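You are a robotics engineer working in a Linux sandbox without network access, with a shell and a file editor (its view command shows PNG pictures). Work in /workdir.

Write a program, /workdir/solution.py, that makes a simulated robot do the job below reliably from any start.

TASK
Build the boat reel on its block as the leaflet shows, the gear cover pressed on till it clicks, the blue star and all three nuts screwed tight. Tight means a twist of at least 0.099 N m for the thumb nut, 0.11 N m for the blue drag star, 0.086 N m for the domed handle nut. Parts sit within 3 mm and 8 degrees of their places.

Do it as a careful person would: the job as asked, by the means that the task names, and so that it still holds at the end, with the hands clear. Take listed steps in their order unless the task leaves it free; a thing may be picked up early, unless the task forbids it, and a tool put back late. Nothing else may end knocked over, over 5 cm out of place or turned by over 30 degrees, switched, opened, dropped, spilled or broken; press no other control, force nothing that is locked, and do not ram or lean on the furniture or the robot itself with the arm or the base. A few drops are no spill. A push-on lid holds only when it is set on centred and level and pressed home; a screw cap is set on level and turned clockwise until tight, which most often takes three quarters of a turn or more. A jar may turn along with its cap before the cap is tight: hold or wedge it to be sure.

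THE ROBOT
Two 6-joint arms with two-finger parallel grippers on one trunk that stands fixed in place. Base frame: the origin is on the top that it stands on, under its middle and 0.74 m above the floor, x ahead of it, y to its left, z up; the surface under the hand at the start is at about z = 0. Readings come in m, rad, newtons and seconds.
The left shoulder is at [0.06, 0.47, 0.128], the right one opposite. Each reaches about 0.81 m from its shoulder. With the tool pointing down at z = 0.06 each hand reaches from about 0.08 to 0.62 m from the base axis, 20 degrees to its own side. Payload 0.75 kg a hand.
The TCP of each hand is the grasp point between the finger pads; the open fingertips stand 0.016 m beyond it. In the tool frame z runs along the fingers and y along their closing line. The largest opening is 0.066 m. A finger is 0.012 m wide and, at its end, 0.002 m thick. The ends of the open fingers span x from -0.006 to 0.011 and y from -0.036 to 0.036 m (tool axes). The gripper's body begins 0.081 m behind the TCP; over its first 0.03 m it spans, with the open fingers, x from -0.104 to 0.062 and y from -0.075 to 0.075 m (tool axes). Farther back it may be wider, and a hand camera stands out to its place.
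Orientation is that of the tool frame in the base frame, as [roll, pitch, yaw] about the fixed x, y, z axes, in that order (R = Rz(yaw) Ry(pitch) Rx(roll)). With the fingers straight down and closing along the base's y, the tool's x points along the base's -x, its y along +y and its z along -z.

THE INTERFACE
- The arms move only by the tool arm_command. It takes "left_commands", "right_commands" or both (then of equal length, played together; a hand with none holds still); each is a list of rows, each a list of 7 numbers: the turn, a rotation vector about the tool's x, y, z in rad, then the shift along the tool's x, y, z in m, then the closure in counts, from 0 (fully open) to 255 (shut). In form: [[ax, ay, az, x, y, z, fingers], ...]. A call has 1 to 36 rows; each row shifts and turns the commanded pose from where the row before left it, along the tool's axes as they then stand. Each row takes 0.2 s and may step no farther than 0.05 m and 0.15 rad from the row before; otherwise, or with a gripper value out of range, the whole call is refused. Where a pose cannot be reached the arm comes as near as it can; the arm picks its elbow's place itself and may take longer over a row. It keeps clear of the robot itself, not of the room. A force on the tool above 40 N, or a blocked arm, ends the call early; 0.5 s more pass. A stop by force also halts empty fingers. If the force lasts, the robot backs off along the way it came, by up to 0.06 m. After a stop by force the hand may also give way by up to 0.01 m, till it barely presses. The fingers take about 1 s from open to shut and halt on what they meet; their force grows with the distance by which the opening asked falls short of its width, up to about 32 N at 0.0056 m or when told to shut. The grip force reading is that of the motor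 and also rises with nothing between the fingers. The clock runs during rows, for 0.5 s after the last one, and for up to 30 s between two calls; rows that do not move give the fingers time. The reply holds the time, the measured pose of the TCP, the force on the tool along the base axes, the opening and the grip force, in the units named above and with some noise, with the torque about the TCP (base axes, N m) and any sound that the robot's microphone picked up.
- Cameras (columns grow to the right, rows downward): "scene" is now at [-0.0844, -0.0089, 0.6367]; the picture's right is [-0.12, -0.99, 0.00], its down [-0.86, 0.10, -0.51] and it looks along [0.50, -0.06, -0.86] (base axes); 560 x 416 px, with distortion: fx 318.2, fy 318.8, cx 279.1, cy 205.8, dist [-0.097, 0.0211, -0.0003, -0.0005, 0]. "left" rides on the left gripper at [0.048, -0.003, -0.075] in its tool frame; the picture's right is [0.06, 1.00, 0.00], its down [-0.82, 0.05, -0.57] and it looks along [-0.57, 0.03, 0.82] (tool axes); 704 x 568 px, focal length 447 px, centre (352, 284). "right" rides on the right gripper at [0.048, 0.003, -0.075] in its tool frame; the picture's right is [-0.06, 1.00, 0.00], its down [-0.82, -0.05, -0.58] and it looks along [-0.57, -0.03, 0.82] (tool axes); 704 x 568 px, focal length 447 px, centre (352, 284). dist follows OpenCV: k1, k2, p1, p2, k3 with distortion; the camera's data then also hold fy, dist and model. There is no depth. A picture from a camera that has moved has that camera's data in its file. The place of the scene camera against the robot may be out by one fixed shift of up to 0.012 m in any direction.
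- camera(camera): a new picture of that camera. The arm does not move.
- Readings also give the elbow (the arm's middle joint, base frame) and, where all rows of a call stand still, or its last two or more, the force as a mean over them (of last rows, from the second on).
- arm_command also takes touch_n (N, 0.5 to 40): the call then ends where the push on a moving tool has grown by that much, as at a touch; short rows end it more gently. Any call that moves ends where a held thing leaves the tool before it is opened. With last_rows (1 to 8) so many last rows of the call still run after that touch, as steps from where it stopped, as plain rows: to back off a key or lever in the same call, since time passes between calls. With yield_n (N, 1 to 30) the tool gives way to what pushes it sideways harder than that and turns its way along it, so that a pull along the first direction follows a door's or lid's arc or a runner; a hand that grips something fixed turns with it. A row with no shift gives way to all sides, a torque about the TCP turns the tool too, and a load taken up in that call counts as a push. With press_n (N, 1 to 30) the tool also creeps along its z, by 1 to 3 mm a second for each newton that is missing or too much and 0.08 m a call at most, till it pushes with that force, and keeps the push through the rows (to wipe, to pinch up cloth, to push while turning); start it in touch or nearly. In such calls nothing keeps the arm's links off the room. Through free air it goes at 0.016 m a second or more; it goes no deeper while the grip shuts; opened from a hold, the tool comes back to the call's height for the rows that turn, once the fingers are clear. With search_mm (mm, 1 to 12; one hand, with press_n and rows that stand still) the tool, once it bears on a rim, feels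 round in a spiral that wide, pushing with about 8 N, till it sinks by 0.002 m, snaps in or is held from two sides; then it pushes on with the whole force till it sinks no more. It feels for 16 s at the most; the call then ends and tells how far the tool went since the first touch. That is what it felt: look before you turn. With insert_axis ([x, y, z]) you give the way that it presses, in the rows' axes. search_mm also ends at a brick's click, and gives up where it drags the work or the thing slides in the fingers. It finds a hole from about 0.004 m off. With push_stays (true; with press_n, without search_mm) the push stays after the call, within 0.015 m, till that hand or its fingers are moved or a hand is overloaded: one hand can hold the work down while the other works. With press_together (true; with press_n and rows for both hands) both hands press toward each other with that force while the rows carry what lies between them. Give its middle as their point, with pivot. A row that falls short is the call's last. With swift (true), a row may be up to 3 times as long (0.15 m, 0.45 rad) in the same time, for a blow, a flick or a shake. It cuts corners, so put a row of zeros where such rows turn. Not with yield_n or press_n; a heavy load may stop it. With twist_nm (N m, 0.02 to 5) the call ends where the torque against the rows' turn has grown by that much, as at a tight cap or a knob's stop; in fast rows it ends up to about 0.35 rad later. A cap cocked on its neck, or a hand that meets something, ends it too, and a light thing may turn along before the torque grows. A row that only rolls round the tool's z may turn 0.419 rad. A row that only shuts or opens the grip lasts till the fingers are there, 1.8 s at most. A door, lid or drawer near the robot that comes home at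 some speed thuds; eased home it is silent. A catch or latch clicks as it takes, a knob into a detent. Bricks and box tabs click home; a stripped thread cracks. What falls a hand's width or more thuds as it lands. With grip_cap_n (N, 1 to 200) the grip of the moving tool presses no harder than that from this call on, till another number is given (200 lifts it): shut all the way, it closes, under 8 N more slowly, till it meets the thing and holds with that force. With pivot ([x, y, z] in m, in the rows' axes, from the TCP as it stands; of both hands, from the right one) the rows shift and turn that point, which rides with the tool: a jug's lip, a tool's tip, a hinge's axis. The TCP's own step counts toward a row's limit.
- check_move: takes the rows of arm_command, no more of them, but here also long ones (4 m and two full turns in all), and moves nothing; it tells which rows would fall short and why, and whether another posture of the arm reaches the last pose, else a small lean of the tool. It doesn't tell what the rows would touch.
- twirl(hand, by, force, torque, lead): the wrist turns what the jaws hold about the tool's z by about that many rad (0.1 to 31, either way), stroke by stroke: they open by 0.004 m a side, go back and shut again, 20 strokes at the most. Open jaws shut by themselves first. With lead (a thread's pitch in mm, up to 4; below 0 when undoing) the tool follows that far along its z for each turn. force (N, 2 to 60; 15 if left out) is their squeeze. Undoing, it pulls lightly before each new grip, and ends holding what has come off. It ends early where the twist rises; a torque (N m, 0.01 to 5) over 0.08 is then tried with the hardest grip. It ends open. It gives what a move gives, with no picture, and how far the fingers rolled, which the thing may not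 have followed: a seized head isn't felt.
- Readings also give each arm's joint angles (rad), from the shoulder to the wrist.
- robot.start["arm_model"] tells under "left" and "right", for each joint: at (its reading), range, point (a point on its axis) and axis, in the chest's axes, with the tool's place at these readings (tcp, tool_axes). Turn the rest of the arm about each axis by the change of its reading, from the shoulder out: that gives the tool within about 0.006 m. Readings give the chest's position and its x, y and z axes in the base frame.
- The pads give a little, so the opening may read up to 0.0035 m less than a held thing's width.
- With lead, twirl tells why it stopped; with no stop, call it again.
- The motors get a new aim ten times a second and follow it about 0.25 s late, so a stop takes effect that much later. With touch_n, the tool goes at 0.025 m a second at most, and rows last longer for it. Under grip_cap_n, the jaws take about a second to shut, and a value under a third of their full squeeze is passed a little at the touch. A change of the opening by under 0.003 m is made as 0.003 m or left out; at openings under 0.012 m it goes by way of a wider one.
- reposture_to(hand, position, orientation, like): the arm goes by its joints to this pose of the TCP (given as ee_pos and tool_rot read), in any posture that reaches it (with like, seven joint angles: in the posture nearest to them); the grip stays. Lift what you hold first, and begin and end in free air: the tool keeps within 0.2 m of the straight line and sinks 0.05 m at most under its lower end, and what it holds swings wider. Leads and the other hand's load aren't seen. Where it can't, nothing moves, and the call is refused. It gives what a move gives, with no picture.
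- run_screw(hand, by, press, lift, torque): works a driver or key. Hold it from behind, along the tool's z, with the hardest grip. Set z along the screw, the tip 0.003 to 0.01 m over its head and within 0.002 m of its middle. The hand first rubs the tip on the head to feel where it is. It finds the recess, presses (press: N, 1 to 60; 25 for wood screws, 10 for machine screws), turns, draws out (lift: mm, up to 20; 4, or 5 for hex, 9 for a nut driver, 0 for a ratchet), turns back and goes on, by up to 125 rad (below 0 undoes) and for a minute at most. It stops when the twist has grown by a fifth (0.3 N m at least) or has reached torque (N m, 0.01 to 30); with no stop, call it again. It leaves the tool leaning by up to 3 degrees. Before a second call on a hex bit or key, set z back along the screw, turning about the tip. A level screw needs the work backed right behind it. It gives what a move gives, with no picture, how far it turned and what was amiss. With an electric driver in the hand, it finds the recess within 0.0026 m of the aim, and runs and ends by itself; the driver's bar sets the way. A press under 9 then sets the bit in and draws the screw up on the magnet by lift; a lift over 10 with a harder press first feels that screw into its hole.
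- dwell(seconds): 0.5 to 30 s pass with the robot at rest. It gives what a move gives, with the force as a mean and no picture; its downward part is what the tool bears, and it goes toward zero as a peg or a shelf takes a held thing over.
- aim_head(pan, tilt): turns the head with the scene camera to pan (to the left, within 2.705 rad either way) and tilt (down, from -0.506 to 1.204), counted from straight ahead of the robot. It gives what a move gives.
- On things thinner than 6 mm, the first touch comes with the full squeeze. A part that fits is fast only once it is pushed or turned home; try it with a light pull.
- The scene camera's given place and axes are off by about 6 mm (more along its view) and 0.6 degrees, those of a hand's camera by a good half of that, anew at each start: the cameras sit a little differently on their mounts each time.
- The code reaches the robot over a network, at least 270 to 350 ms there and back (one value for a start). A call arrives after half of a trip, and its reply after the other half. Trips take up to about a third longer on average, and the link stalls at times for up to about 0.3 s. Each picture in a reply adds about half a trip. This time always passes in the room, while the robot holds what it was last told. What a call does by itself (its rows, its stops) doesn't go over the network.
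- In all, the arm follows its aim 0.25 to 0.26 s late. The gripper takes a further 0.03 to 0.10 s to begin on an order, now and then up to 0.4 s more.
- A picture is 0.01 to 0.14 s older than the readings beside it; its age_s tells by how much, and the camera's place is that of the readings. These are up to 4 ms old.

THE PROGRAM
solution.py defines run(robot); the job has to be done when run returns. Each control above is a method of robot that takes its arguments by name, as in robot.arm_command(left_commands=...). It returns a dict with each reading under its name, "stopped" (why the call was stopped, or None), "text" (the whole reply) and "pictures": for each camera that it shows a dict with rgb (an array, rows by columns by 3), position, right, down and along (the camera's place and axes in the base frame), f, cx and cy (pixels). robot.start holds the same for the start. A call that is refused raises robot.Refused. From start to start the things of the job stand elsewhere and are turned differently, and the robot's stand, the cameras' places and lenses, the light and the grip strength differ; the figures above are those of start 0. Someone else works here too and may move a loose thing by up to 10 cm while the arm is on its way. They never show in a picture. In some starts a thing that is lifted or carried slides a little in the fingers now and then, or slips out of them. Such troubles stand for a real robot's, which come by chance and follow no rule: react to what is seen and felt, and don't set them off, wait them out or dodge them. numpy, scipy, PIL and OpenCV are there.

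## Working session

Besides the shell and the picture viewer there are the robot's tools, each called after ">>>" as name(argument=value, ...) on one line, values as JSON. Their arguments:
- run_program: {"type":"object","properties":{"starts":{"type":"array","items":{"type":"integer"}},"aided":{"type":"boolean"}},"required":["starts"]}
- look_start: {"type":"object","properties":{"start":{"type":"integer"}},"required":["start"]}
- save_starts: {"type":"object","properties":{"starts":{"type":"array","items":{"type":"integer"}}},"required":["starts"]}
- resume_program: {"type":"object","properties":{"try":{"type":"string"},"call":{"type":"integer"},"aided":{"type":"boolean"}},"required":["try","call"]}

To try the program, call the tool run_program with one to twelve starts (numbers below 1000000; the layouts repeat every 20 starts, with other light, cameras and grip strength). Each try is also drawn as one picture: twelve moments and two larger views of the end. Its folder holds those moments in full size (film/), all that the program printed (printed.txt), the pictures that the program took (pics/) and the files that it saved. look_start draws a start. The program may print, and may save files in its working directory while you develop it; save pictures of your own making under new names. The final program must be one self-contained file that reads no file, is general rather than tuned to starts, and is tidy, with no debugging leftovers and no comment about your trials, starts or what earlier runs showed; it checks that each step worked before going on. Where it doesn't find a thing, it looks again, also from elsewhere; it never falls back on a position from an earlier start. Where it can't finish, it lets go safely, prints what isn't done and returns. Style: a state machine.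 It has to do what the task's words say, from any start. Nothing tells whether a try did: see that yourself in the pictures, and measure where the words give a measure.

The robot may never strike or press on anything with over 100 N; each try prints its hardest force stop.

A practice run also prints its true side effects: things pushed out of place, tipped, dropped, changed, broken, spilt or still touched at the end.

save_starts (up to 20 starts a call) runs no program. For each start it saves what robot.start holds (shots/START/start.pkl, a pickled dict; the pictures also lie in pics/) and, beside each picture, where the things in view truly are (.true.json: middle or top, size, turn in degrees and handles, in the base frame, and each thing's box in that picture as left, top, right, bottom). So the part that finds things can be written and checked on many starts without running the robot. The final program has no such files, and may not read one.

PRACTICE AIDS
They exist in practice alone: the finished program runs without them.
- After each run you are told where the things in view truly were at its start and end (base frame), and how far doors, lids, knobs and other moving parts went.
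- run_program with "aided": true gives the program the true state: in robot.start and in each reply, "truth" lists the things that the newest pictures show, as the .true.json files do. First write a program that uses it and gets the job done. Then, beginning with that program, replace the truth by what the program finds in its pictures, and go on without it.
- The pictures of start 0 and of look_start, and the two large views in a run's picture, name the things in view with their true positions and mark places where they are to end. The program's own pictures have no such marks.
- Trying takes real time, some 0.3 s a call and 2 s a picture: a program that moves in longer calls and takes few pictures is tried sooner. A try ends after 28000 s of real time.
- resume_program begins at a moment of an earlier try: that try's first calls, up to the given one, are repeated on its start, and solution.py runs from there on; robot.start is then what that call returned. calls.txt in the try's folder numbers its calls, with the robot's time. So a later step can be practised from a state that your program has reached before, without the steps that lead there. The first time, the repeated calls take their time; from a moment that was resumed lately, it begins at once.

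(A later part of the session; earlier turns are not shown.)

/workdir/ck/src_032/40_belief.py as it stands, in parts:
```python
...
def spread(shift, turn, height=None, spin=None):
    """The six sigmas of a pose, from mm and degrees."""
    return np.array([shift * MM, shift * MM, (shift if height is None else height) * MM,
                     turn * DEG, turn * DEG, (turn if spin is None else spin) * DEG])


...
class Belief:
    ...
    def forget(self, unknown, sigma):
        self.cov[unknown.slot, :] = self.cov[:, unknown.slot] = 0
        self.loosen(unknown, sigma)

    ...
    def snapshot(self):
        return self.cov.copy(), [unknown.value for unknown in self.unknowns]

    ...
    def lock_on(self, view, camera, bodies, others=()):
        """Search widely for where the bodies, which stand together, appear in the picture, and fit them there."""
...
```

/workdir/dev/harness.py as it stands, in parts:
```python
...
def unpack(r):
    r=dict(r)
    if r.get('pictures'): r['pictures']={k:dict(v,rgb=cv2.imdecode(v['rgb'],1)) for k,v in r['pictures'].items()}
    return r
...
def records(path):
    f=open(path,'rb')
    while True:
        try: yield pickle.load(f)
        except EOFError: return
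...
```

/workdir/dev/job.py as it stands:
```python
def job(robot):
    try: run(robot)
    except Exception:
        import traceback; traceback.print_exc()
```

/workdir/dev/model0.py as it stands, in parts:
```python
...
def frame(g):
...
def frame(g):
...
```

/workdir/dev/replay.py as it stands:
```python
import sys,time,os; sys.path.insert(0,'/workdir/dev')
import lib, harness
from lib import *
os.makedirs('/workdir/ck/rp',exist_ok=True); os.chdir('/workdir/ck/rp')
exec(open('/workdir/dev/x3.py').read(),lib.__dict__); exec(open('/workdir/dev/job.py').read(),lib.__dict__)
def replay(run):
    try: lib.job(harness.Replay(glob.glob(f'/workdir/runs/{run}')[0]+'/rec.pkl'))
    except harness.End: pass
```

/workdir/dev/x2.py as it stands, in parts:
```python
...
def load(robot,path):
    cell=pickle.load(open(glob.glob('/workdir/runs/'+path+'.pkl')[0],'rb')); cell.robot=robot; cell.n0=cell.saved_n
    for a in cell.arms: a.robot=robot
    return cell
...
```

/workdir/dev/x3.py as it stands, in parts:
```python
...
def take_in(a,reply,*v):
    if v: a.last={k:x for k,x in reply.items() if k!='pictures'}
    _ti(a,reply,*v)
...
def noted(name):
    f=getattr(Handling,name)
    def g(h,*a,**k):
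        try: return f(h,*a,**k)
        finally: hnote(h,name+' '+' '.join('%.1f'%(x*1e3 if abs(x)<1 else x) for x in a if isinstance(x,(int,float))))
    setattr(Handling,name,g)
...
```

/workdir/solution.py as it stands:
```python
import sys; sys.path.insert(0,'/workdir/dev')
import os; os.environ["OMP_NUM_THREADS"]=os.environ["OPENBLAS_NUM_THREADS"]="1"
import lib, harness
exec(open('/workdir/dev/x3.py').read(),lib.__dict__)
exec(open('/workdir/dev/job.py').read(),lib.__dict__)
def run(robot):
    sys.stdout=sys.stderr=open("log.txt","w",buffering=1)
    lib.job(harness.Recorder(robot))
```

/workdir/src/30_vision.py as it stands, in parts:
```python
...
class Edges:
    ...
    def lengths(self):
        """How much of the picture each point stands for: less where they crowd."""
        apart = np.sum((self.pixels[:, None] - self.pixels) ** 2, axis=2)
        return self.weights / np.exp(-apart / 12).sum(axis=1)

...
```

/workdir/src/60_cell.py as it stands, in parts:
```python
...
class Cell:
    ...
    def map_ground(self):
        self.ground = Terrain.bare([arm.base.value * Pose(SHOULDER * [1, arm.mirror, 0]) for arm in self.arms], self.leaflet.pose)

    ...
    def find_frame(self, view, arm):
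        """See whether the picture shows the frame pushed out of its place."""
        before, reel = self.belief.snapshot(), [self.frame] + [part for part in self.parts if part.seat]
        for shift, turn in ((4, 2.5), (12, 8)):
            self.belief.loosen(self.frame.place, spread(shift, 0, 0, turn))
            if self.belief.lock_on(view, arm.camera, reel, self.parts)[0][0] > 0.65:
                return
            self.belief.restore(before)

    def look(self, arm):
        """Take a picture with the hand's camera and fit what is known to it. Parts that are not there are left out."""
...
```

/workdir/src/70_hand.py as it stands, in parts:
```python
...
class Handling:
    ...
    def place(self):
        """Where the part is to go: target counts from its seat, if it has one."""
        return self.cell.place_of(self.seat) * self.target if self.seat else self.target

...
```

```bash
cd /workdir/dev; cat > t_relock.py <<'E'
from replay import *
def test(run,n,count):
    j=pickle.load(open(f'/workdir/runs/{run}/ck{n}.pkl','rb')); cell=j.cell; cell.map_ground(); lib.JOB[0]=None
    class R:
        def camera(s,camera): return s.r
    r=R(); base=cell.belief.snapshot()
    for a in cell.arms: a.robot=r
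    for k,(name,kw,rep) in enumerate(harness.records(f'/workdir/runs/{run}/rec.pkl')):
        if k<=n: continue
        if name=='camera' and kw['camera']!='scene':
            r.r=harness.unpack(rep); arm=cell.arms[kw['camera']=='right']; f=cell.frame.place.value; t=time.time(); cell.look(arm); count-=1
            if RESET: cell.frame.place.value=f; cell.belief.forget(cell.frame.place,spread(.5,0,0,.4))
            if not count: break
        elif name in('arm_command','reposture_to'): cell.arms['right_commands' in kw or kw.get('hand')=='right'].take_in(rep)
RESET=True
test('032_start28',807,12)
n=int([l for l in open('/workdir/runs/032_start20/log.txt').readlines()[:280] if l.startswith('SEARCH')][-1].split('call ')[1].split()[0]); test('032_start20',n,26)
E
python t_relock.py | grep -E "FIND|frame 0\.[0-9]+/([4-9][0-9]|[0-9]{3})" | cut -c1-170
```

```text
    FIND_FRAME 0.17/159 [-4.5  4.8 -0.  -0.   0.  -7.8]
    look 1 test r: arm [-0.6 -0.2  0.4]  frame 0.81/157 ABSENT ['sleeve 0.34/23']
    FIND_FRAME 0.30/158 [-5.3  5.5  0.   0.   0.  -7.8]
    look 2 test r: arm [-0.1 -0.3  0.4]  frame 0.80/157 ABSENT ['sleeve 0.29/21']
    FIND_FRAME 0.30/118 [-5.1  5.5  0.  -0.  -0.  -7.8]
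    look 3 test l: arm [-0.1 -0.1  0.3]  frame 0.91/109 
    FIND_FRAME 0.25/62 [0. 0. 0. 0. 0. 0.]
    look 4 test l: arm [-0.1 -0.1 -0. ]  frame 0.25/62 
    FIND_FRAME 0.39/151 [-4.9  5.3 -0.  -0.  -0.  -7.8]
    look 5 test l: arm [ 0.2  0.1 -0.1]  frame 0.75/145 ABSENT ['sleeve 0.35/16']
    FIND_FRAME 0.37/108 [-5.2  5.2  0.  -0.  -0.  -7.8]
    look 6 test r: arm [ 0.3 -0.1  0.5]  frame 0.69/108 ABSENT ['sleeve 0.19/17']
    FIND_FRAME 0.28/148 [-5.   5.4 -0.   0.   0.  -7.9]
    look 7 test l: arm [ 0.4 -0.2  0.3]  frame 0.71/148 
    FIND_FRAME 0.27/155 [-6.3 -3.   0.  -0.  -0.  -7.3]
    look 8 test r: arm [ 0.6 -0.2 -0.3]  frame 0.77/162 ABSENT ['sleeve 0.41/17', 'gear cover 0.40/75', 'spool 0.27/15', 'thumb nut 0.44/19']
    FIND_FRAME 0.39/152 [-5.3  5.   0.  -0.  -0.  -7.7]
    look 9 test r: arm [ 0.3 -0.3  0.3]  frame 0.68/154 ABSENT ['side plate 0.43/51', 'sleeve 0.38/15']
    FIND_FRAME 0.21/141 [-4.9  5.3  0.  -0.  -0.  -7.7]
    look 10 test l: arm [-0.2 -0.3  0. ]  frame 0.97/141 ABSENT ['sleeve 0.23/20']
    FIND_FRAME 0.33/148 [-5.1  5.6  0.  -0.  -0.  -7.7]
    look 11 test r: arm [-0.1 -0.4  0.6]  frame 0.68/143 ABSENT ['sleeve 0.45/14']
    FIND_FRAME 0.25/137 [-5.   4.8  0.  -0.  -0.  -7.8]
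    look 12 test l: arm [-0.1 -0.1  0.5]  frame 0.71/138 
    FIND_FRAME 0.41/53 [0. 0. 0. 0. 0. 0.]
    look 15 test l: arm [ 0.1 -0.2 -0.2]  frame 0.41/53 ABSENT ['leaflet 0.13/53']
    look 22 test l: arm [-0.  -0.1 -0.4]  frame 0.58/50 
    FIND_FRAME 0.20/145 [-6.1 -4.6 -0.   0.  -0.   5.1]
    look 25 test r: arm [0.5 0.2 0.2]  frame 0.90/147 
    FIND_FRAME 0.20/143 [-6.  -4.7  0.   0.  -0.   5.1]
    look 26 test r: arm [0.1 0.1 0.5]  frame 0.80/142 
    FIND_FRAME 0.42/63 [0. 0. 0. 0. 0. 0.]
    look 30 test l: arm [-0.2  0.  -0.9]  frame 0.42/63 ABSENT ['side plate 0.44/29']
    FIND_FRAME 0.32/166 [-5.3 -4.4  0.   0.  -0.   5. ]
    look 34 test l: arm [-0.3  0.1  0.3]  frame 0.86/144 
    FIND_FRAME 0.29/141 [0. 0. 0. 0. 0. 0.]
    look 37 test l: arm [0.3 0.  0.3]  frame 0.29/141 ABSENT ['side plate 0.23/84', 'thumb nut 0.25/30', 'thumb nut 0.45/33']
```

```bash
cd /workdir; python - <<'E'
import sys; sys.path.insert(0,'tools'); from ed import sub
sub('60_cell.py','''            if self.belief.lock_on(view, arm.camera, reel, self.parts)[0][0] > 0.65:
''','''            shares, lengths = np.transpose(self.belief.lock_on(view, arm.camera, reel, self.parts))
            if shares @ lengths > 0.66 * lengths.sum() + 5:
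''')
E
cd dev; python t_relock.py | grep -E "FIND" | cut -c1-170; cd ..; cat > tools/build.py <<'E'
"""Joins src/*.py into one self-contained file."""
import glob,sys
doc=open('/workdir/src/doc.txt').read().strip()
parts=[open(f).read().strip('\n') for f in sorted(glob.glob('/workdir/src/*.py'))]
open(sys.argv[1] if len(sys.argv)>1 else '/workdir/solution.py','w').write('"""'+doc+'\n"""\n'+'\n\n\n'.join(parts)+'\n')
E
cat > src/doc.txt <<'E'
Builds the boat reel on its block, part by part in the leaflet's order.

The arms' readings are too inexact for these small parts, so each picture is fitted with edge models of the
board, the reel and the loose parts, and one Kalman filter keeps the errors of the arms, the cameras' mounts
and the places of the parts. The job itself is the state machine at the end of this file: it finds the parts,
takes one (setting it down to turn it or hand it over if need be), slides it on to its pin, presses or screws it
home, and sees that it sits before it goes on. Lengths are in m and angles in rad unless noted.
E
python tools/build.py /tmp/sol.py && python -c "
import ast;ast.parse(open('/tmp/sol.py').read())"; wc /tmp/sol.py; cp solution.py dev/stub.py; cat dev/job.py
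```

```text
    FIND_FRAME 0.17/159 [-4.5  4.8 -0.  -0.   0.  -7.8]
    FIND_FRAME 0.30/158 [-5.3  5.5  0.   0.   0.  -7.8]
    FIND_FRAME 0.30/118 [-5.1  5.5  0.  -0.  -0.  -7.8]
    FIND_FRAME 0.25/62 [0. 0. 0. 0. 0. 0.]
    FIND_FRAME 0.39/151 [-4.9  5.3 -0.  -0.  -0.  -7.8]
    FIND_FRAME 0.37/108 [-5.2  5.2  0.  -0.  -0.  -7.8]
    FIND_FRAME 0.28/148 [-5.   5.4 -0.   0.   0.  -7.9]
    FIND_FRAME 0.27/155 [0. 0. 0. 0. 0. 0.]
    FIND_FRAME 0.39/152 [-5.3  4.9  0.   0.   0.  -7.7]
    FIND_FRAME 0.20/141 [-4.9  5.3  0.  -0.  -0.  -7.7]
    FIND_FRAME 0.34/148 [0. 0. 0. 0. 0. 0.]
    FIND_FRAME 0.25/137 [0. 0. 0. 0. 0. 0.]
    FIND_FRAME 0.41/53 [0. 0. 0. 0. 0. 0.]
    FIND_FRAME 0.20/145 [-6.1 -4.6 -0.   0.  -0.   5.1]
    FIND_FRAME 0.20/143 [-6.  -4.7  0.   0.  -0.   5.1]
    FIND_FRAME 0.42/63 [0. 0. 0. 0. 0. 0.]
    FIND_FRAME 0.32/166 [-5.3 -4.4  0.   0.  -0.   5. ]
    FIND_FRAME 0.29/141 [0. 0. 0. 0. 0. 0.]
  2375  14927 121709 /tmp/sol.py
def job(robot):
    try: run(robot)
    except Exception:
        import traceback; traceback.print_exc()
```

>>> run_program(starts=[49,51,53,54,55,56,57,58,40,42,48,46], aided=true)

```text
start 49: the program ran to its end; ended at 2107 s after 895 calls; force stops 0; side effects: none; picture: runs/034_start49/film.png
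truly, at the start (base frame, m): spool with yellow line middle [0.356, 0.252, 0.034], turned 134.0 degrees; side plate middle [0.24, 0.178, 0.053], turned -90.0 degrees; steel pinion middle [0.36, 0.049, 0.021], turned 8.0 degrees; brass main gear middle [0.33, 0.17, 0.019], turned -90.0 degrees; black drag disc middle [0.325, 0.085, 0.023], turned -90.0 degrees; steel drag disc middle [0.325, 0.0, 0.023], turned -90.0 degrees; brass spacer sleeve middle [0.351, -0.218, 0.022], turned 159.0 degrees; crank handle middle [0.32, -0.15, 0.034], turned -90.0 degrees; thumb nut middle [0.124, 0.314, 0.008], turned -153.0 degrees; thumb nut middle [0.201, 0.297, 0.008], turned -129.0 degrees; black gear cover middle [0.135, -0.288, 0.02], turned 54.0 degrees; blue drag star middle [0.14, -0.196, 0.026], turned -90.0 degrees; domed handle nut middle [0.197, -0.32, 0.007], turned 60.0 degrees; boat reel frame middle [0.18, -0.008, 0.061], turned -90.0 degrees; boat reel board middle [0.24, 0.0, 0.013], turned -90.0 degrees; boat reel leaflet middle [0.524, -0.061, 0.133], turned -92.0 degrees
truly, at the end (base frame, m): spool with yellow line middle [0.181, 0.001, 0.063], turned 58.0 degrees; side plate middle [0.181, -0.012, 0.117], turned -91.0 degrees; steel pinion middle [0.181, 0.0, 0.099], turned -99.0 degrees; brass main gear middle [0.181, -0.024, 0.097], turned -2.0 degrees; black drag disc middle [0.181, -0.025, 0.103], turned 178.0 degrees; crank handle middle [0.181, -0.024, 0.151], turned 89.0 degrees; thumb nut middle [0.159, 0.023, 0.1], turned -103.0 degrees; thumb nut middle [0.203, 0.023, 0.1], turned -169.0 degrees; black gear cover middle [0.181, -0.018, 0.104], turned -92.0 degrees; blue drag star middle [0.181, -0.026, 0.131], turned -75.0 degrees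; domed handle nut middle [0.181, -0.025, 0.148], turned -94.0 degrees

start 51: the program ran to its end; ended at 511 s after 195 calls; force stops 0; side effects: none; picture: runs/034_start51/film.png
truly, at the start (base frame, m): spool with yellow line middle [0.133, 0.336, 0.02], turned 53.0 degrees; side plate middle [0.24, 0.178, 0.053], turned -90.0 degrees; steel pinion middle [0.271, -0.048, 0.021], turned -103.0 degrees; brass main gear middle [0.33, 0.17, 0.019], turned -90.0 degrees; black drag disc middle [0.325, 0.085, 0.023], turned -90.0 degrees; steel drag disc middle [0.325, 0.0, 0.023], turned -90.0 degrees; brass spacer sleeve middle [0.053, -0.142, 0.008], turned -76.0 degrees; crank handle middle [0.32, -0.15, 0.034], turned -90.0 degrees; thumb nut middle [0.171, 0.264, 0.022], turned -13.0 degrees; thumb nut middle [0.236, 0.264, 0.022], turned 97.0 degrees; black gear cover middle [0.166, -0.342, 0.011], turned 174.0 degrees; blue drag star middle [0.14, -0.196, 0.026], turned -90.0 degrees; domed handle nut middle [0.193, -0.111, 0.021], turned -99.0 degrees; boat reel leaflet middle [0.527, 0.044, 0.133], turned -89.0 degrees
truly, at the end (base frame, m): spool with yellow line middle [0.133, 0.336, 0.02], turned 53.0 degrees; side plate middle [0.24, 0.178, 0.053], turned -90.0 degrees; steel pinion middle [0.271, -0.048, 0.021], turned -103.0 degrees; brass main gear middle [0.33, 0.17, 0.019], turned -90.0 degrees; black drag disc middle [0.325, 0.085, 0.023], turned -90.0 degrees; steel drag disc middle [0.325, 0.0, 0.023], turned -90.0 degrees; brass spacer sleeve middle [0.053, -0.142, 0.008], turned -76.0 degrees; crank handle middle [0.32, -0.15, 0.034], turned -90.0 degrees; thumb nut middle [0.171, 0.264, 0.022],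 turned -13.0 degrees; thumb nut middle [0.236, 0.264, 0.022], turned 97.0 degrees; black gear cover middle [0.166, -0.342, 0.011], turned 174.0 degrees; blue drag star middle [0.14, -0.196, 0.026], turned -90.0 degrees; domed handle nut middle [0.193, -0.111, 0.021], turned -99.0 degrees

start 53: the program ran to its end; ended at 1980 s after 865 calls; force stops 0; side effects: none; picture: runs/034_start53/film.png
truly, at the start (base frame, m): spool with yellow line middle [0.119, 0.318, 0.02], turned -23.0 degrees; side plate middle [0.24, 0.178, 0.053], turned -90.0 degrees; steel pinion middle [0.279, 0.072, 0.021], turned 127.0 degrees; brass main gear middle [0.33, 0.17, 0.019], turned -90.0 degrees; black drag disc middle [0.325, 0.085, 0.023], turned -90.0 degrees; steel drag disc middle [0.325, 0.0, 0.023], turned -90.0 degrees; brass spacer sleeve middle [0.397, -0.097, 0.008], turned 11.0 degrees; crank handle middle [0.32, -0.15, 0.034], turned -90.0 degrees; thumb nut middle [0.137, 0.157, 0.022], turned 97.0 degrees; thumb nut middle [0.377, 0.12, 0.022], turned -165.0 degrees; black gear cover middle [0.217, -0.332, 0.011], turned 65.0 degrees; blue drag star middle [0.14, -0.196, 0.026], turned -90.0 degrees; domed handle nut middle [0.153, -0.342, 0.007], turned 0.0 degrees; boat reel leaflet middle [0.529, -0.017, 0.133], turned -91.0 degrees; boat reel board middle [0.24, 0.0, 0.013], turned -90.0 degrees; boat reel frame middle [0.18, -0.008, 0.061], turned -90.0 degrees
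truly, at the end (base frame, m): spool with yellow line middle [0.18, 0.0, 0.063], turned 83.0 degrees; side plate middle [0.179, -0.011, 0.117], turned -90.0 degrees; steel pinion middle [0.18, 0.0, 0.099], turned 157.0 degrees; brass main gear middle [0.18, -0.024, 0.097], turned -82.0 degrees; black drag disc middle [0.179, -0.024, 0.103], turned -15.0 degrees; crank handle middle [0.179, -0.024, 0.151], turned 89.0 degrees; thumb nut middle [0.158, 0.023, 0.1], turned 81.0 degrees; thumb nut middle [0.202, 0.023, 0.1], turned -19.0 degrees; black gear cover middle [0.179, -0.018, 0.104], turned -90.0 degrees; blue drag star middle [0.179, -0.025, 0.131], turned -124.0 degrees; domed handle nut middle [0.179, -0.024, 0.148], turned -148.0 degrees

start 54: the program ran to its end; ended at 2048 s after 931 calls; force stops 0; side effects: none; picture: runs/034_start54/film.png
truly, at the start (base frame, m): spool with yellow line middle [0.258, 0.352, 0.026], turned 162.0 degrees; side plate middle [0.24, 0.228, 0.053], turned -90.0 degrees; steel pinion middle [0.308, 0.093, 0.021], turned -71.0 degrees; brass main gear middle [0.33, 0.22, 0.019], turned -90.0 degrees; black drag disc middle [0.325, 0.135, 0.023], turned -90.0 degrees; steel drag disc middle [0.325, 0.05, 0.023], turned -90.0 degrees; brass spacer sleeve middle [0.162, 0.138, 0.022], turned -105.0 degrees; crank handle middle [0.32, -0.1, 0.034], turned -90.0 degrees; thumb nut middle [0.061, 0.295, 0.008], turned -3.0 degrees; thumb nut middle [0.383, 0.299, 0.022], turned -67.0 degrees; black gear cover middle [0.149, -0.269, 0.011], turned 58.0 degrees; blue drag star middle [0.14, -0.146, 0.026], turned -90.0 degrees; domed handle nut middle [0.303, -0.219, 0.021], turned 135.0 degrees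; boat reel frame middle [0.18, 0.042, 0.061], turned -90.0 degrees; boat reel board middle [0.24, 0.05, 0.013], turned -90.0 degrees; boat reel leaflet middle [0.529, 0.046, 0.133], turned -91.0 degrees
truly, at the end (base frame, m): spool with yellow line middle [0.18, 0.051, 0.063], turned 164.0 degrees; side plate middle [0.179, 0.039, 0.117], turned -91.0 degrees; steel drag disc middle [0.179, 0.026, 0.107], turned -1.0 degrees; brass spacer sleeve middle [0.178, 0.026, 0.117], turned -129.0 degrees; crank handle middle [0.179, 0.025, 0.151], turned 89.0 degrees; thumb nut middle [0.158, 0.074, 0.1], turned 75.0 degrees; black gear cover middle [0.179, 0.032, 0.104], turned -92.0 degrees; blue drag star middle [0.178, 0.025, 0.131], turned -147.0 degrees; domed handle nut middle [0.179, 0.026, 0.148], turned 124.0 degrees

start 55: the program ran to its end; ended at 2105 s after 894 calls; force stops 0; side effects: none; picture: runs/034_start55/film.png
truly, at the start (base frame, m): spool with yellow line middle [0.162, 0.246, 0.034], turned 59.0 degrees; side plate middle [0.24, 0.178, 0.053], turned -90.0 degrees; steel pinion middle [0.329, -0.075, 0.021], turned -158.0 degrees; brass main gear middle [0.33, 0.17, 0.019], turned -90.0 degrees; black drag disc middle [0.325, 0.085, 0.023], turned -90.0 degrees; steel drag disc middle [0.325, 0.0, 0.023], turned -90.0 degrees; brass spacer sleeve middle [0.253, -0.227, 0.022], turned 160.0 degrees; crank handle middle [0.32, -0.15, 0.034], turned -90.0 degrees; thumb nut middle [0.075, 0.198, 0.008], turned 16.0 degrees; thumb nut middle [0.098, 0.29, 0.008], turned 88.0 degrees; black gear cover middle [0.159, -0.319, 0.011], turned 133.0 degrees; blue drag star middle [0.14, -0.196, 0.026], turned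 -90.0 degrees; domed handle nut middle [0.362, -0.162, 0.021], turned -11.0 degrees; boat reel leaflet middle [0.523, -0.067, 0.133], turned -88.0 degrees; boat reel board middle [0.24, 0.0, 0.013], turned -90.0 degrees; boat reel frame middle [0.18, -0.008, 0.061], turned -90.0 degrees
truly, at the end (base frame, m): spool with yellow line middle [0.18, 0.0, 0.063], turned -43.0 degrees; side plate middle [0.181, -0.013, 0.117], turned -90.0 degrees; steel pinion middle [0.181, 0.0, 0.099], turned -156.0 degrees; brass main gear middle [0.181, -0.026, 0.097], turned -77.0 degrees; black drag disc middle [0.181, -0.026, 0.103], turned -152.0 degrees; crank handle middle [0.181, -0.026, 0.151], turned 88.0 degrees; thumb nut middle [0.159, 0.023, 0.1], turned 74.0 degrees; thumb nut middle [0.203, 0.023, 0.1], turned 136.0 degrees; black gear cover middle [0.181, -0.019, 0.104], turned -90.0 degrees; blue drag star middle [0.18, -0.025, 0.131], turned 156.0 degrees; domed handle nut middle [0.181, -0.026, 0.148], turned 66.0 degrees

start 56: the program ran to its end; ended at 2134 s after 929 calls; force stops 0; side effects: none; picture: runs/034_start56/film.png
truly, at the start (base frame, m): spool with yellow line middle [0.055, 0.227, 0.02], turned 65.0 degrees; side plate middle [0.24, 0.178, 0.053], turned -90.0 degrees; steel pinion middle [0.279, 0.097, 0.021], turned -105.0 degrees; brass main gear middle [0.33, 0.17, 0.019], turned -90.0 degrees; black drag disc middle [0.325, 0.085, 0.023], turned -90.0 degrees; steel drag disc middle [0.325, 0.0, 0.023], turned -90.0 degrees; brass spacer sleeve middle [0.383, -0.188, 0.022], turned -153.0 degrees; crank handle middle [0.32, -0.15, 0.034], turned -90.0 degrees; thumb nut middle [0.319, 0.242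, 0.022], turned 117.0 degrees; thumb nut middle [0.299, 0.21, 0.022], turned 80.0 degrees; black gear cover middle [0.293, -0.289, 0.02], turned -170.0 degrees; blue drag star middle [0.14, -0.196, 0.026], turned -90.0 degrees; domed handle nut middle [0.266, -0.122, 0.021], turned -85.0 degrees; boat reel leaflet middle [0.528, 0.034, 0.133], turned -90.0 degrees; boat reel board middle [0.24, 0.0, 0.013], turned -90.0 degrees; boat reel frame middle [0.18, -0.008, 0.061], turned -90.0 degrees
truly, at the end (base frame, m): spool with yellow line middle [0.18, 0.0, 0.063], turned 95.0 degrees; side plate middle [0.18, -0.011, 0.117], turned -90.0 degrees; steel pinion middle [0.18, 0.0, 0.099], turned -28.0 degrees; brass main gear middle [0.18, -0.024, 0.097], turned 46.0 degrees; black drag disc middle [0.18, -0.024, 0.103], turned 89.0 degrees; crank handle middle [0.18, -0.024, 0.151], turned 90.0 degrees; thumb nut middle [0.158, 0.023, 0.1], turned -139.0 degrees; thumb nut middle [0.202, 0.024, 0.1], turned -3.0 degrees; black gear cover middle [0.18, -0.017, 0.104], turned -90.0 degrees; blue drag star middle [0.18, -0.025, 0.131], turned -93.0 degrees; domed handle nut middle [0.18, -0.024, 0.148], turned 148.0 degrees

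start 57: the program ran to its end; ended at 5247 s after 1645 calls; force stops 0; side effects: none; picture: runs/034_start57/film.png
truly, at the start (base frame, m): spool with yellow line middle [0.219, 0.265, 0.02], turned 118.0 degrees; side plate middle [0.29, 0.128, 0.053], turned -90.0 degrees; steel pinion middle [0.302, -0.044, 0.021], turned -164.0 degrees; brass main gear middle [0.38, 0.12, 0.019], turned -90.0 degrees; black drag disc middle [0.375, 0.035, 0.023], turned -90.0 degrees; steel drag disc middle [0.375, -0.05, 0.023], turned -90.0 degrees; brass spacer sleeve middle [0.422, -0.279, 0.022], turned 142.0 degrees; crank handle middle [0.37, -0.2, 0.034], turned -90.0 degrees; thumb nut middle [0.152, 0.009, 0.022], turned -33.0 degrees; thumb nut middle [0.158, 0.181, 0.022], turned -112.0 degrees; black gear cover middle [0.321, -0.365, 0.011], turned 92.0 degrees; blue drag star middle [0.19, -0.246, 0.026], turned -90.0 degrees; domed handle nut middle [0.331, -0.269, 0.021], turned 146.0 degrees; boat reel frame middle [0.23, -0.058, 0.061], turned -90.0 degrees; boat reel board middle [0.29, -0.05, 0.013], turned -90.0 degrees; boat reel leaflet middle [0.574, -0.028, 0.133], turned -91.0 degrees
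truly, at the end (base frame, m): spool with yellow line middle [0.23, -0.05, 0.063], turned 118.0 degrees; side plate middle [0.231, -0.061, 0.117], turned -90.0 degrees; steel pinion middle [0.23, -0.05, 0.099], turned 108.0 degrees; brass main gear middle [0.231, -0.075, 0.097], turned -46.0 degrees; black drag disc middle [0.231, -0.075, 0.104], turned 140.0 degrees; steel drag disc middle [0.375, -0.05, 0.023], turned -90.0 degrees; brass spacer sleeve middle [0.415, -0.209, 0.022], turned 138.0 degrees; crank handle middle [0.37, -0.2, 0.034], turned -90.0 degrees; thumb nut middle [0.209, -0.027, 0.1], turned 177.0 degrees; thumb nut middle [0.253, -0.027, 0.1], turned -60.0 degrees; black gear cover middle [0.321, -0.365, 0.011], turned 92.0 degrees; blue drag star middle [0.19, -0.246, 0.026], turned -90.0 degrees; domed handle nut middle [0.331, -0.269, 0.021], turned 146.0 degrees

start 58: the program ran to its end; ended at 2007 s after 913 calls; force stops 0; side effects: none; picture: runs/034_start58/film.png
truly, at the start (base frame, m): spool with yellow line middle [0.162, 0.272, 0.034], turned -154.0 degrees; side plate middle [0.24, 0.178, 0.053], turned -90.0 degrees; steel pinion middle [0.343, -0.069, 0.021], turned -68.0 degrees; brass main gear middle [0.33, 0.17, 0.019], turned -90.0 degrees; black drag disc middle [0.325, 0.085, 0.023], turned -90.0 degrees; steel drag disc middle [0.325, 0.0, 0.023], turned -90.0 degrees; brass spacer sleeve middle [0.321, -0.222, 0.022], turned -114.0 degrees; crank handle middle [0.32, -0.15, 0.034], turned -90.0 degrees; thumb nut middle [0.103, 0.077, 0.022], turned 121.0 degrees; thumb nut middle [0.138, 0.214, 0.022], turned 91.0 degrees; black gear cover middle [0.051, -0.175, 0.011], turned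 -35.0 degrees; blue drag star middle [0.14, -0.196, 0.026], turned -90.0 degrees; domed handle nut middle [0.4, -0.033, 0.007], turned -156.0 degrees; boat reel leaflet middle [0.52, 0.0, 0.133], turned -90.0 degrees; boat reel board middle [0.24, 0.0, 0.013], turned -90.0 degrees; boat reel frame middle [0.18, -0.008, 0.061], turned -90.0 degrees
truly, at the end (base frame, m): spool with yellow line middle [0.18, 0.001, 0.063], turned 176.0 degrees; side plate middle [0.181, -0.011, 0.117], turned -90.0 degrees; steel pinion middle [0.18, 0.001, 0.099], turned -96.0 degrees; brass main gear middle [0.181, -0.024, 0.097], turned -46.0 degrees; black drag disc middle [0.181, -0.024, 0.103], turned 30.0 degrees; steel drag disc middle [0.181, -0.025, 0.107], turned -30.0 degrees; crank handle middle [0.181, -0.024, 0.151], turned 89.0 degrees; thumb nut middle [0.158, 0.024, 0.1], turned 32.0 degrees; thumb nut middle [0.202, 0.023, 0.1], turned 47.0 degrees; black gear cover middle [0.181, -0.018, 0.104], turned -90.0 degrees; blue drag star middle [0.18, -0.025, 0.131], turned -132.0 degrees; domed handle nut middle [0.181, -0.024, 0.148], turned -28.0 degrees

start 40: the program ran to its end; ended at 1934 s after 874 calls; force stops 0; side effects: none; picture: runs/034_start40/film.png
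truly, at the start (base frame, m): spool with yellow line middle [0.159, 0.206, 0.034], turned 8.0 degrees; side plate middle [0.29, 0.128, 0.053], turned -90.0 degrees; steel pinion middle [0.379, -0.131, 0.021], turned 68.0 degrees; brass main gear middle [0.38, 0.12, 0.019], turned -90.0 degrees; black drag disc middle [0.375, 0.035, 0.023], turned -90.0 degrees; steel drag disc middle [0.375, -0.05, 0.023], turned -90.0 degrees; brass spacer sleeve middle [0.324, -0.324, 0.022], turned -74.0 degrees; crank handle middle [0.37, -0.2, 0.034], turned -90.0 degrees; thumb nut middle [0.305, 0.257, 0.008], turned -80.0 degrees; thumb nut middle [0.265, 0.275, 0.008], turned -56.0 degrees; black gear cover middle [0.267, -0.337, 0.021], turned -90.0 degrees; blue drag star middle [0.19, -0.246, 0.026], turned -90.0 degrees; domed handle nut middle [0.1, -0.223, 0.007], turned -4.0 degrees; boat reel frame middle [0.23, -0.058, 0.061], turned -90.0 degrees; boat reel board middle [0.29, -0.05, 0.013], turned -90.0 degrees; boat reel leaflet middle [0.56, -0.033, 0.133], turned -88.0 degrees
truly, at the end (base frame, m): spool with yellow line middle [0.23, -0.05, 0.063], turned 15.0 degrees; side plate middle [0.23, -0.062, 0.117], turned -90.0 degrees; steel pinion middle [0.23, -0.05, 0.099], turned 55.0 degrees; brass main gear middle [0.23, -0.075, 0.097], turned 151.0 degrees; brass spacer sleeve middle [0.23, -0.075, 0.117], turned -125.0 degrees; crank handle middle [0.23, -0.075, 0.151], turned 89.0 degrees; thumb nut middle [0.208, -0.026, 0.1], turned 118.0 degrees; thumb nut middle [0.252, -0.026, 0.1], turned -82.0 degrees; black gear cover middle [0.23, -0.068, 0.104], turned -89.0 degrees; blue drag star middle [0.229, -0.075, 0.131], turned 168.0 degrees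; domed handle nut middle [0.23, -0.075, 0.148], turned 74.0 degrees

start 42: the program ran to its end; ended at 2139 s after 943 calls; force stops 0; side effects: none; picture: runs/034_start42/film.png
truly, at the start (base frame, m): spool with yellow line middle [0.113, 0.278, 0.026], turned -108.0 degrees; side plate middle [0.29, 0.178, 0.053], turned -90.0 degrees; steel pinion middle [0.356, -0.069, 0.021], turned -148.0 degrees; brass main gear middle [0.38, 0.17, 0.019], turned -90.0 degrees; black drag disc middle [0.375, 0.085, 0.023], turned -90.0 degrees; steel drag disc middle [0.375, 0.0, 0.023], turned -90.0 degrees; brass spacer sleeve middle [0.303, -0.262, 0.022], turned -141.0 degrees; crank handle middle [0.37, -0.15, 0.034], turned -90.0 degrees; thumb nut middle [0.234, 0.274, 0.022], turned -179.0 degrees; thumb nut middle [0.423, 0.152, 0.022], turned -40.0 degrees; black gear cover middle [0.213, -0.305, 0.011], turned 161.0 degrees; blue drag star middle [0.19, -0.196, 0.026], turned -90.0 degrees; domed handle nut middle [0.122, -0.196, 0.007], turned 45.0 degrees; boat reel frame middle [0.23, -0.008, 0.061], turned -90.0 degrees; boat reel board middle [0.29, 0.0, 0.013], turned -90.0 degrees; boat reel leaflet middle [0.572, 0.016, 0.133], turned -89.0 degrees
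truly, at the end (base frame, m): spool with yellow line middle [0.231, 0.001, 0.063], turned -15.0 degrees; side plate middle [0.231, -0.01, 0.117], turned -89.0 degrees; steel pinion middle [0.231, 0.001, 0.099], turned -172.0 degrees; brass main gear middle [0.231, -0.024, 0.097], turned -133.0 degrees; black drag disc middle [0.231, -0.024, 0.103], turned -103.0 degrees; steel drag disc middle [0.231, -0.023, 0.107], turned -118.0 degrees; crank handle middle [0.231, -0.023, 0.151], turned -89.0 degrees; thumb nut middle [0.208, 0.023, 0.1], turned 10.0 degrees; thumb nut middle [0.252, 0.025, 0.1], turned 9.0 degrees; black gear cover middle [0.231, -0.017, 0.104], turned -89.0 degrees; blue drag star middle [0.23, -0.023, 0.131], turned 172.0 degrees; domed handle nut middle [0.231, -0.023, 0.148], turned -115.0 degrees

start 48: the program ran to its end; ended at 2141 s after 924 calls; force stops 0; side effects: none; picture: runs/034_start48/film.png
truly, at the start (base frame, m): spool with yellow line middle [0.045, -0.122, 0.02], turned 92.0 degrees; side plate middle [0.24, 0.228, 0.053], turned -90.0 degrees; steel pinion middle [0.255, 0.15, 0.021], turned -90.0 degrees; brass main gear middle [0.33, 0.22, 0.019], turned -90.0 degrees; black drag disc middle [0.325, 0.135, 0.023], turned -90.0 degrees; steel drag disc middle [0.325, 0.05, 0.023], turned -90.0 degrees; brass spacer sleeve middle [0.114, -0.195, 0.022], turned 120.0 degrees; crank handle middle [0.32, -0.1, 0.034], turned -90.0 degrees; thumb nut middle [0.366, 0.102, 0.022], turned -37.0 degrees; thumb nut middle [0.059, 0.273, 0.008], turned 66.0 degrees; black gear cover middle [0.374, -0.132, 0.025], turned -85.0 degrees; blue drag star middle [0.14, -0.146, 0.026], turned -90.0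 degrees; domed handle nut middle [0.248, -0.115, 0.021], turned -156.0 degrees; boat reel frame middle [0.18, 0.042, 0.061], turned -90.0 degrees; boat reel leaflet middle [0.52, 0.047, 0.133], turned -89.0 degrees; boat reel board middle [0.24, 0.05, 0.013], turned -90.0 degrees
truly, at the end (base frame, m): spool with yellow line middle [0.181, 0.049, 0.063], turned 15.0 degrees; side plate middle [0.181, 0.037, 0.117], turned -91.0 degrees; steel pinion middle [0.18, 0.049, 0.099], turned 53.0 degrees; brass main gear middle [0.18, 0.024, 0.097], turned 134.0 degrees; black drag disc middle [0.181, 0.024, 0.103], turned -61.0 degrees; steel drag disc middle [0.181, 0.024, 0.107], turned -121.0 degrees; brass spacer sleeve middle [0.181, 0.023, 0.117], turned 108.0 degrees; crank handle middle [0.18, 0.024, 0.151], turned 89.0 degrees; thumb nut middle [0.159, 0.073, 0.1], turned -124.0 degrees; black gear cover middle [0.181, 0.03, 0.104], turned -90.0 degrees; blue drag star middle [0.179, 0.024, 0.131], turned 178.0 degrees; domed handle nut middle [0.181, 0.024, 0.148], turned -154.0 degrees

start 46: the program ran to its end; ended at 2181 s after 935 calls; force stops 0; side effects: none; picture: runs/034_start46/film.png
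truly, at the start (base frame, m): spool with yellow line middle [0.145, 0.175, 0.034], turned -90.0 degrees; side plate middle [0.24, 0.228, 0.053], turned -90.0 degrees; steel pinion middle [0.285, 0.107, 0.021], turned 125.0 degrees; brass main gear middle [0.33, 0.22, 0.019], turned -90.0 degrees; black drag disc middle [0.325, 0.135, 0.023], turned -90.0 degrees; steel drag disc middle [0.325, 0.05, 0.023], turned -90.0 degrees; brass spacer sleeve middle [0.267, -0.246, 0.008], turned 61.0 degrees; crank handle middle [0.32, -0.1, 0.034], turned -90.0 degrees; thumb nut middle [0.276, 0.309, 0.022], turned 153.0 degrees; thumb nut middle [0.08, 0.319, 0.007], turned -88.0 degrees; black gear cover middle [0.061, -0.182, 0.018], turned 175.0 degrees; blue drag star middle [0.14, -0.146, 0.026], turned -90.0 degrees; domed handle nut middle [0.213, -0.237, 0.007], turned -130.0 degrees; boat reel leaflet middle [0.51, -0.001, 0.133], turned -90.0 degrees; boat reel board middle [0.24, 0.05, 0.013], turned -90.0 degrees; boat reel frame middle [0.18, 0.042, 0.061], turned -90.0 degrees
truly, at the end (base frame, m): spool with yellow line middle [0.183, 0.048, 0.063], turned 162.0 degrees; side plate middle [0.182, 0.035, 0.117], turned -93.0 degrees; crank handle middle [0.181, 0.023, 0.151], turned 86.0 degrees; thumb nut middle [0.206, 0.07, 0.1], turned -114.0 degrees; thumb nut middle [0.162, 0.072, 0.1], turned 175.0 degrees; black gear cover middle [0.182, 0.029, 0.104], turned -93.0 degrees; blue drag star middle [0.18, 0.022, 0.131], turned -147.0 degrees; domed handle nut middle [0.182, 0.022, 0.148], turned 50.0 degrees
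```

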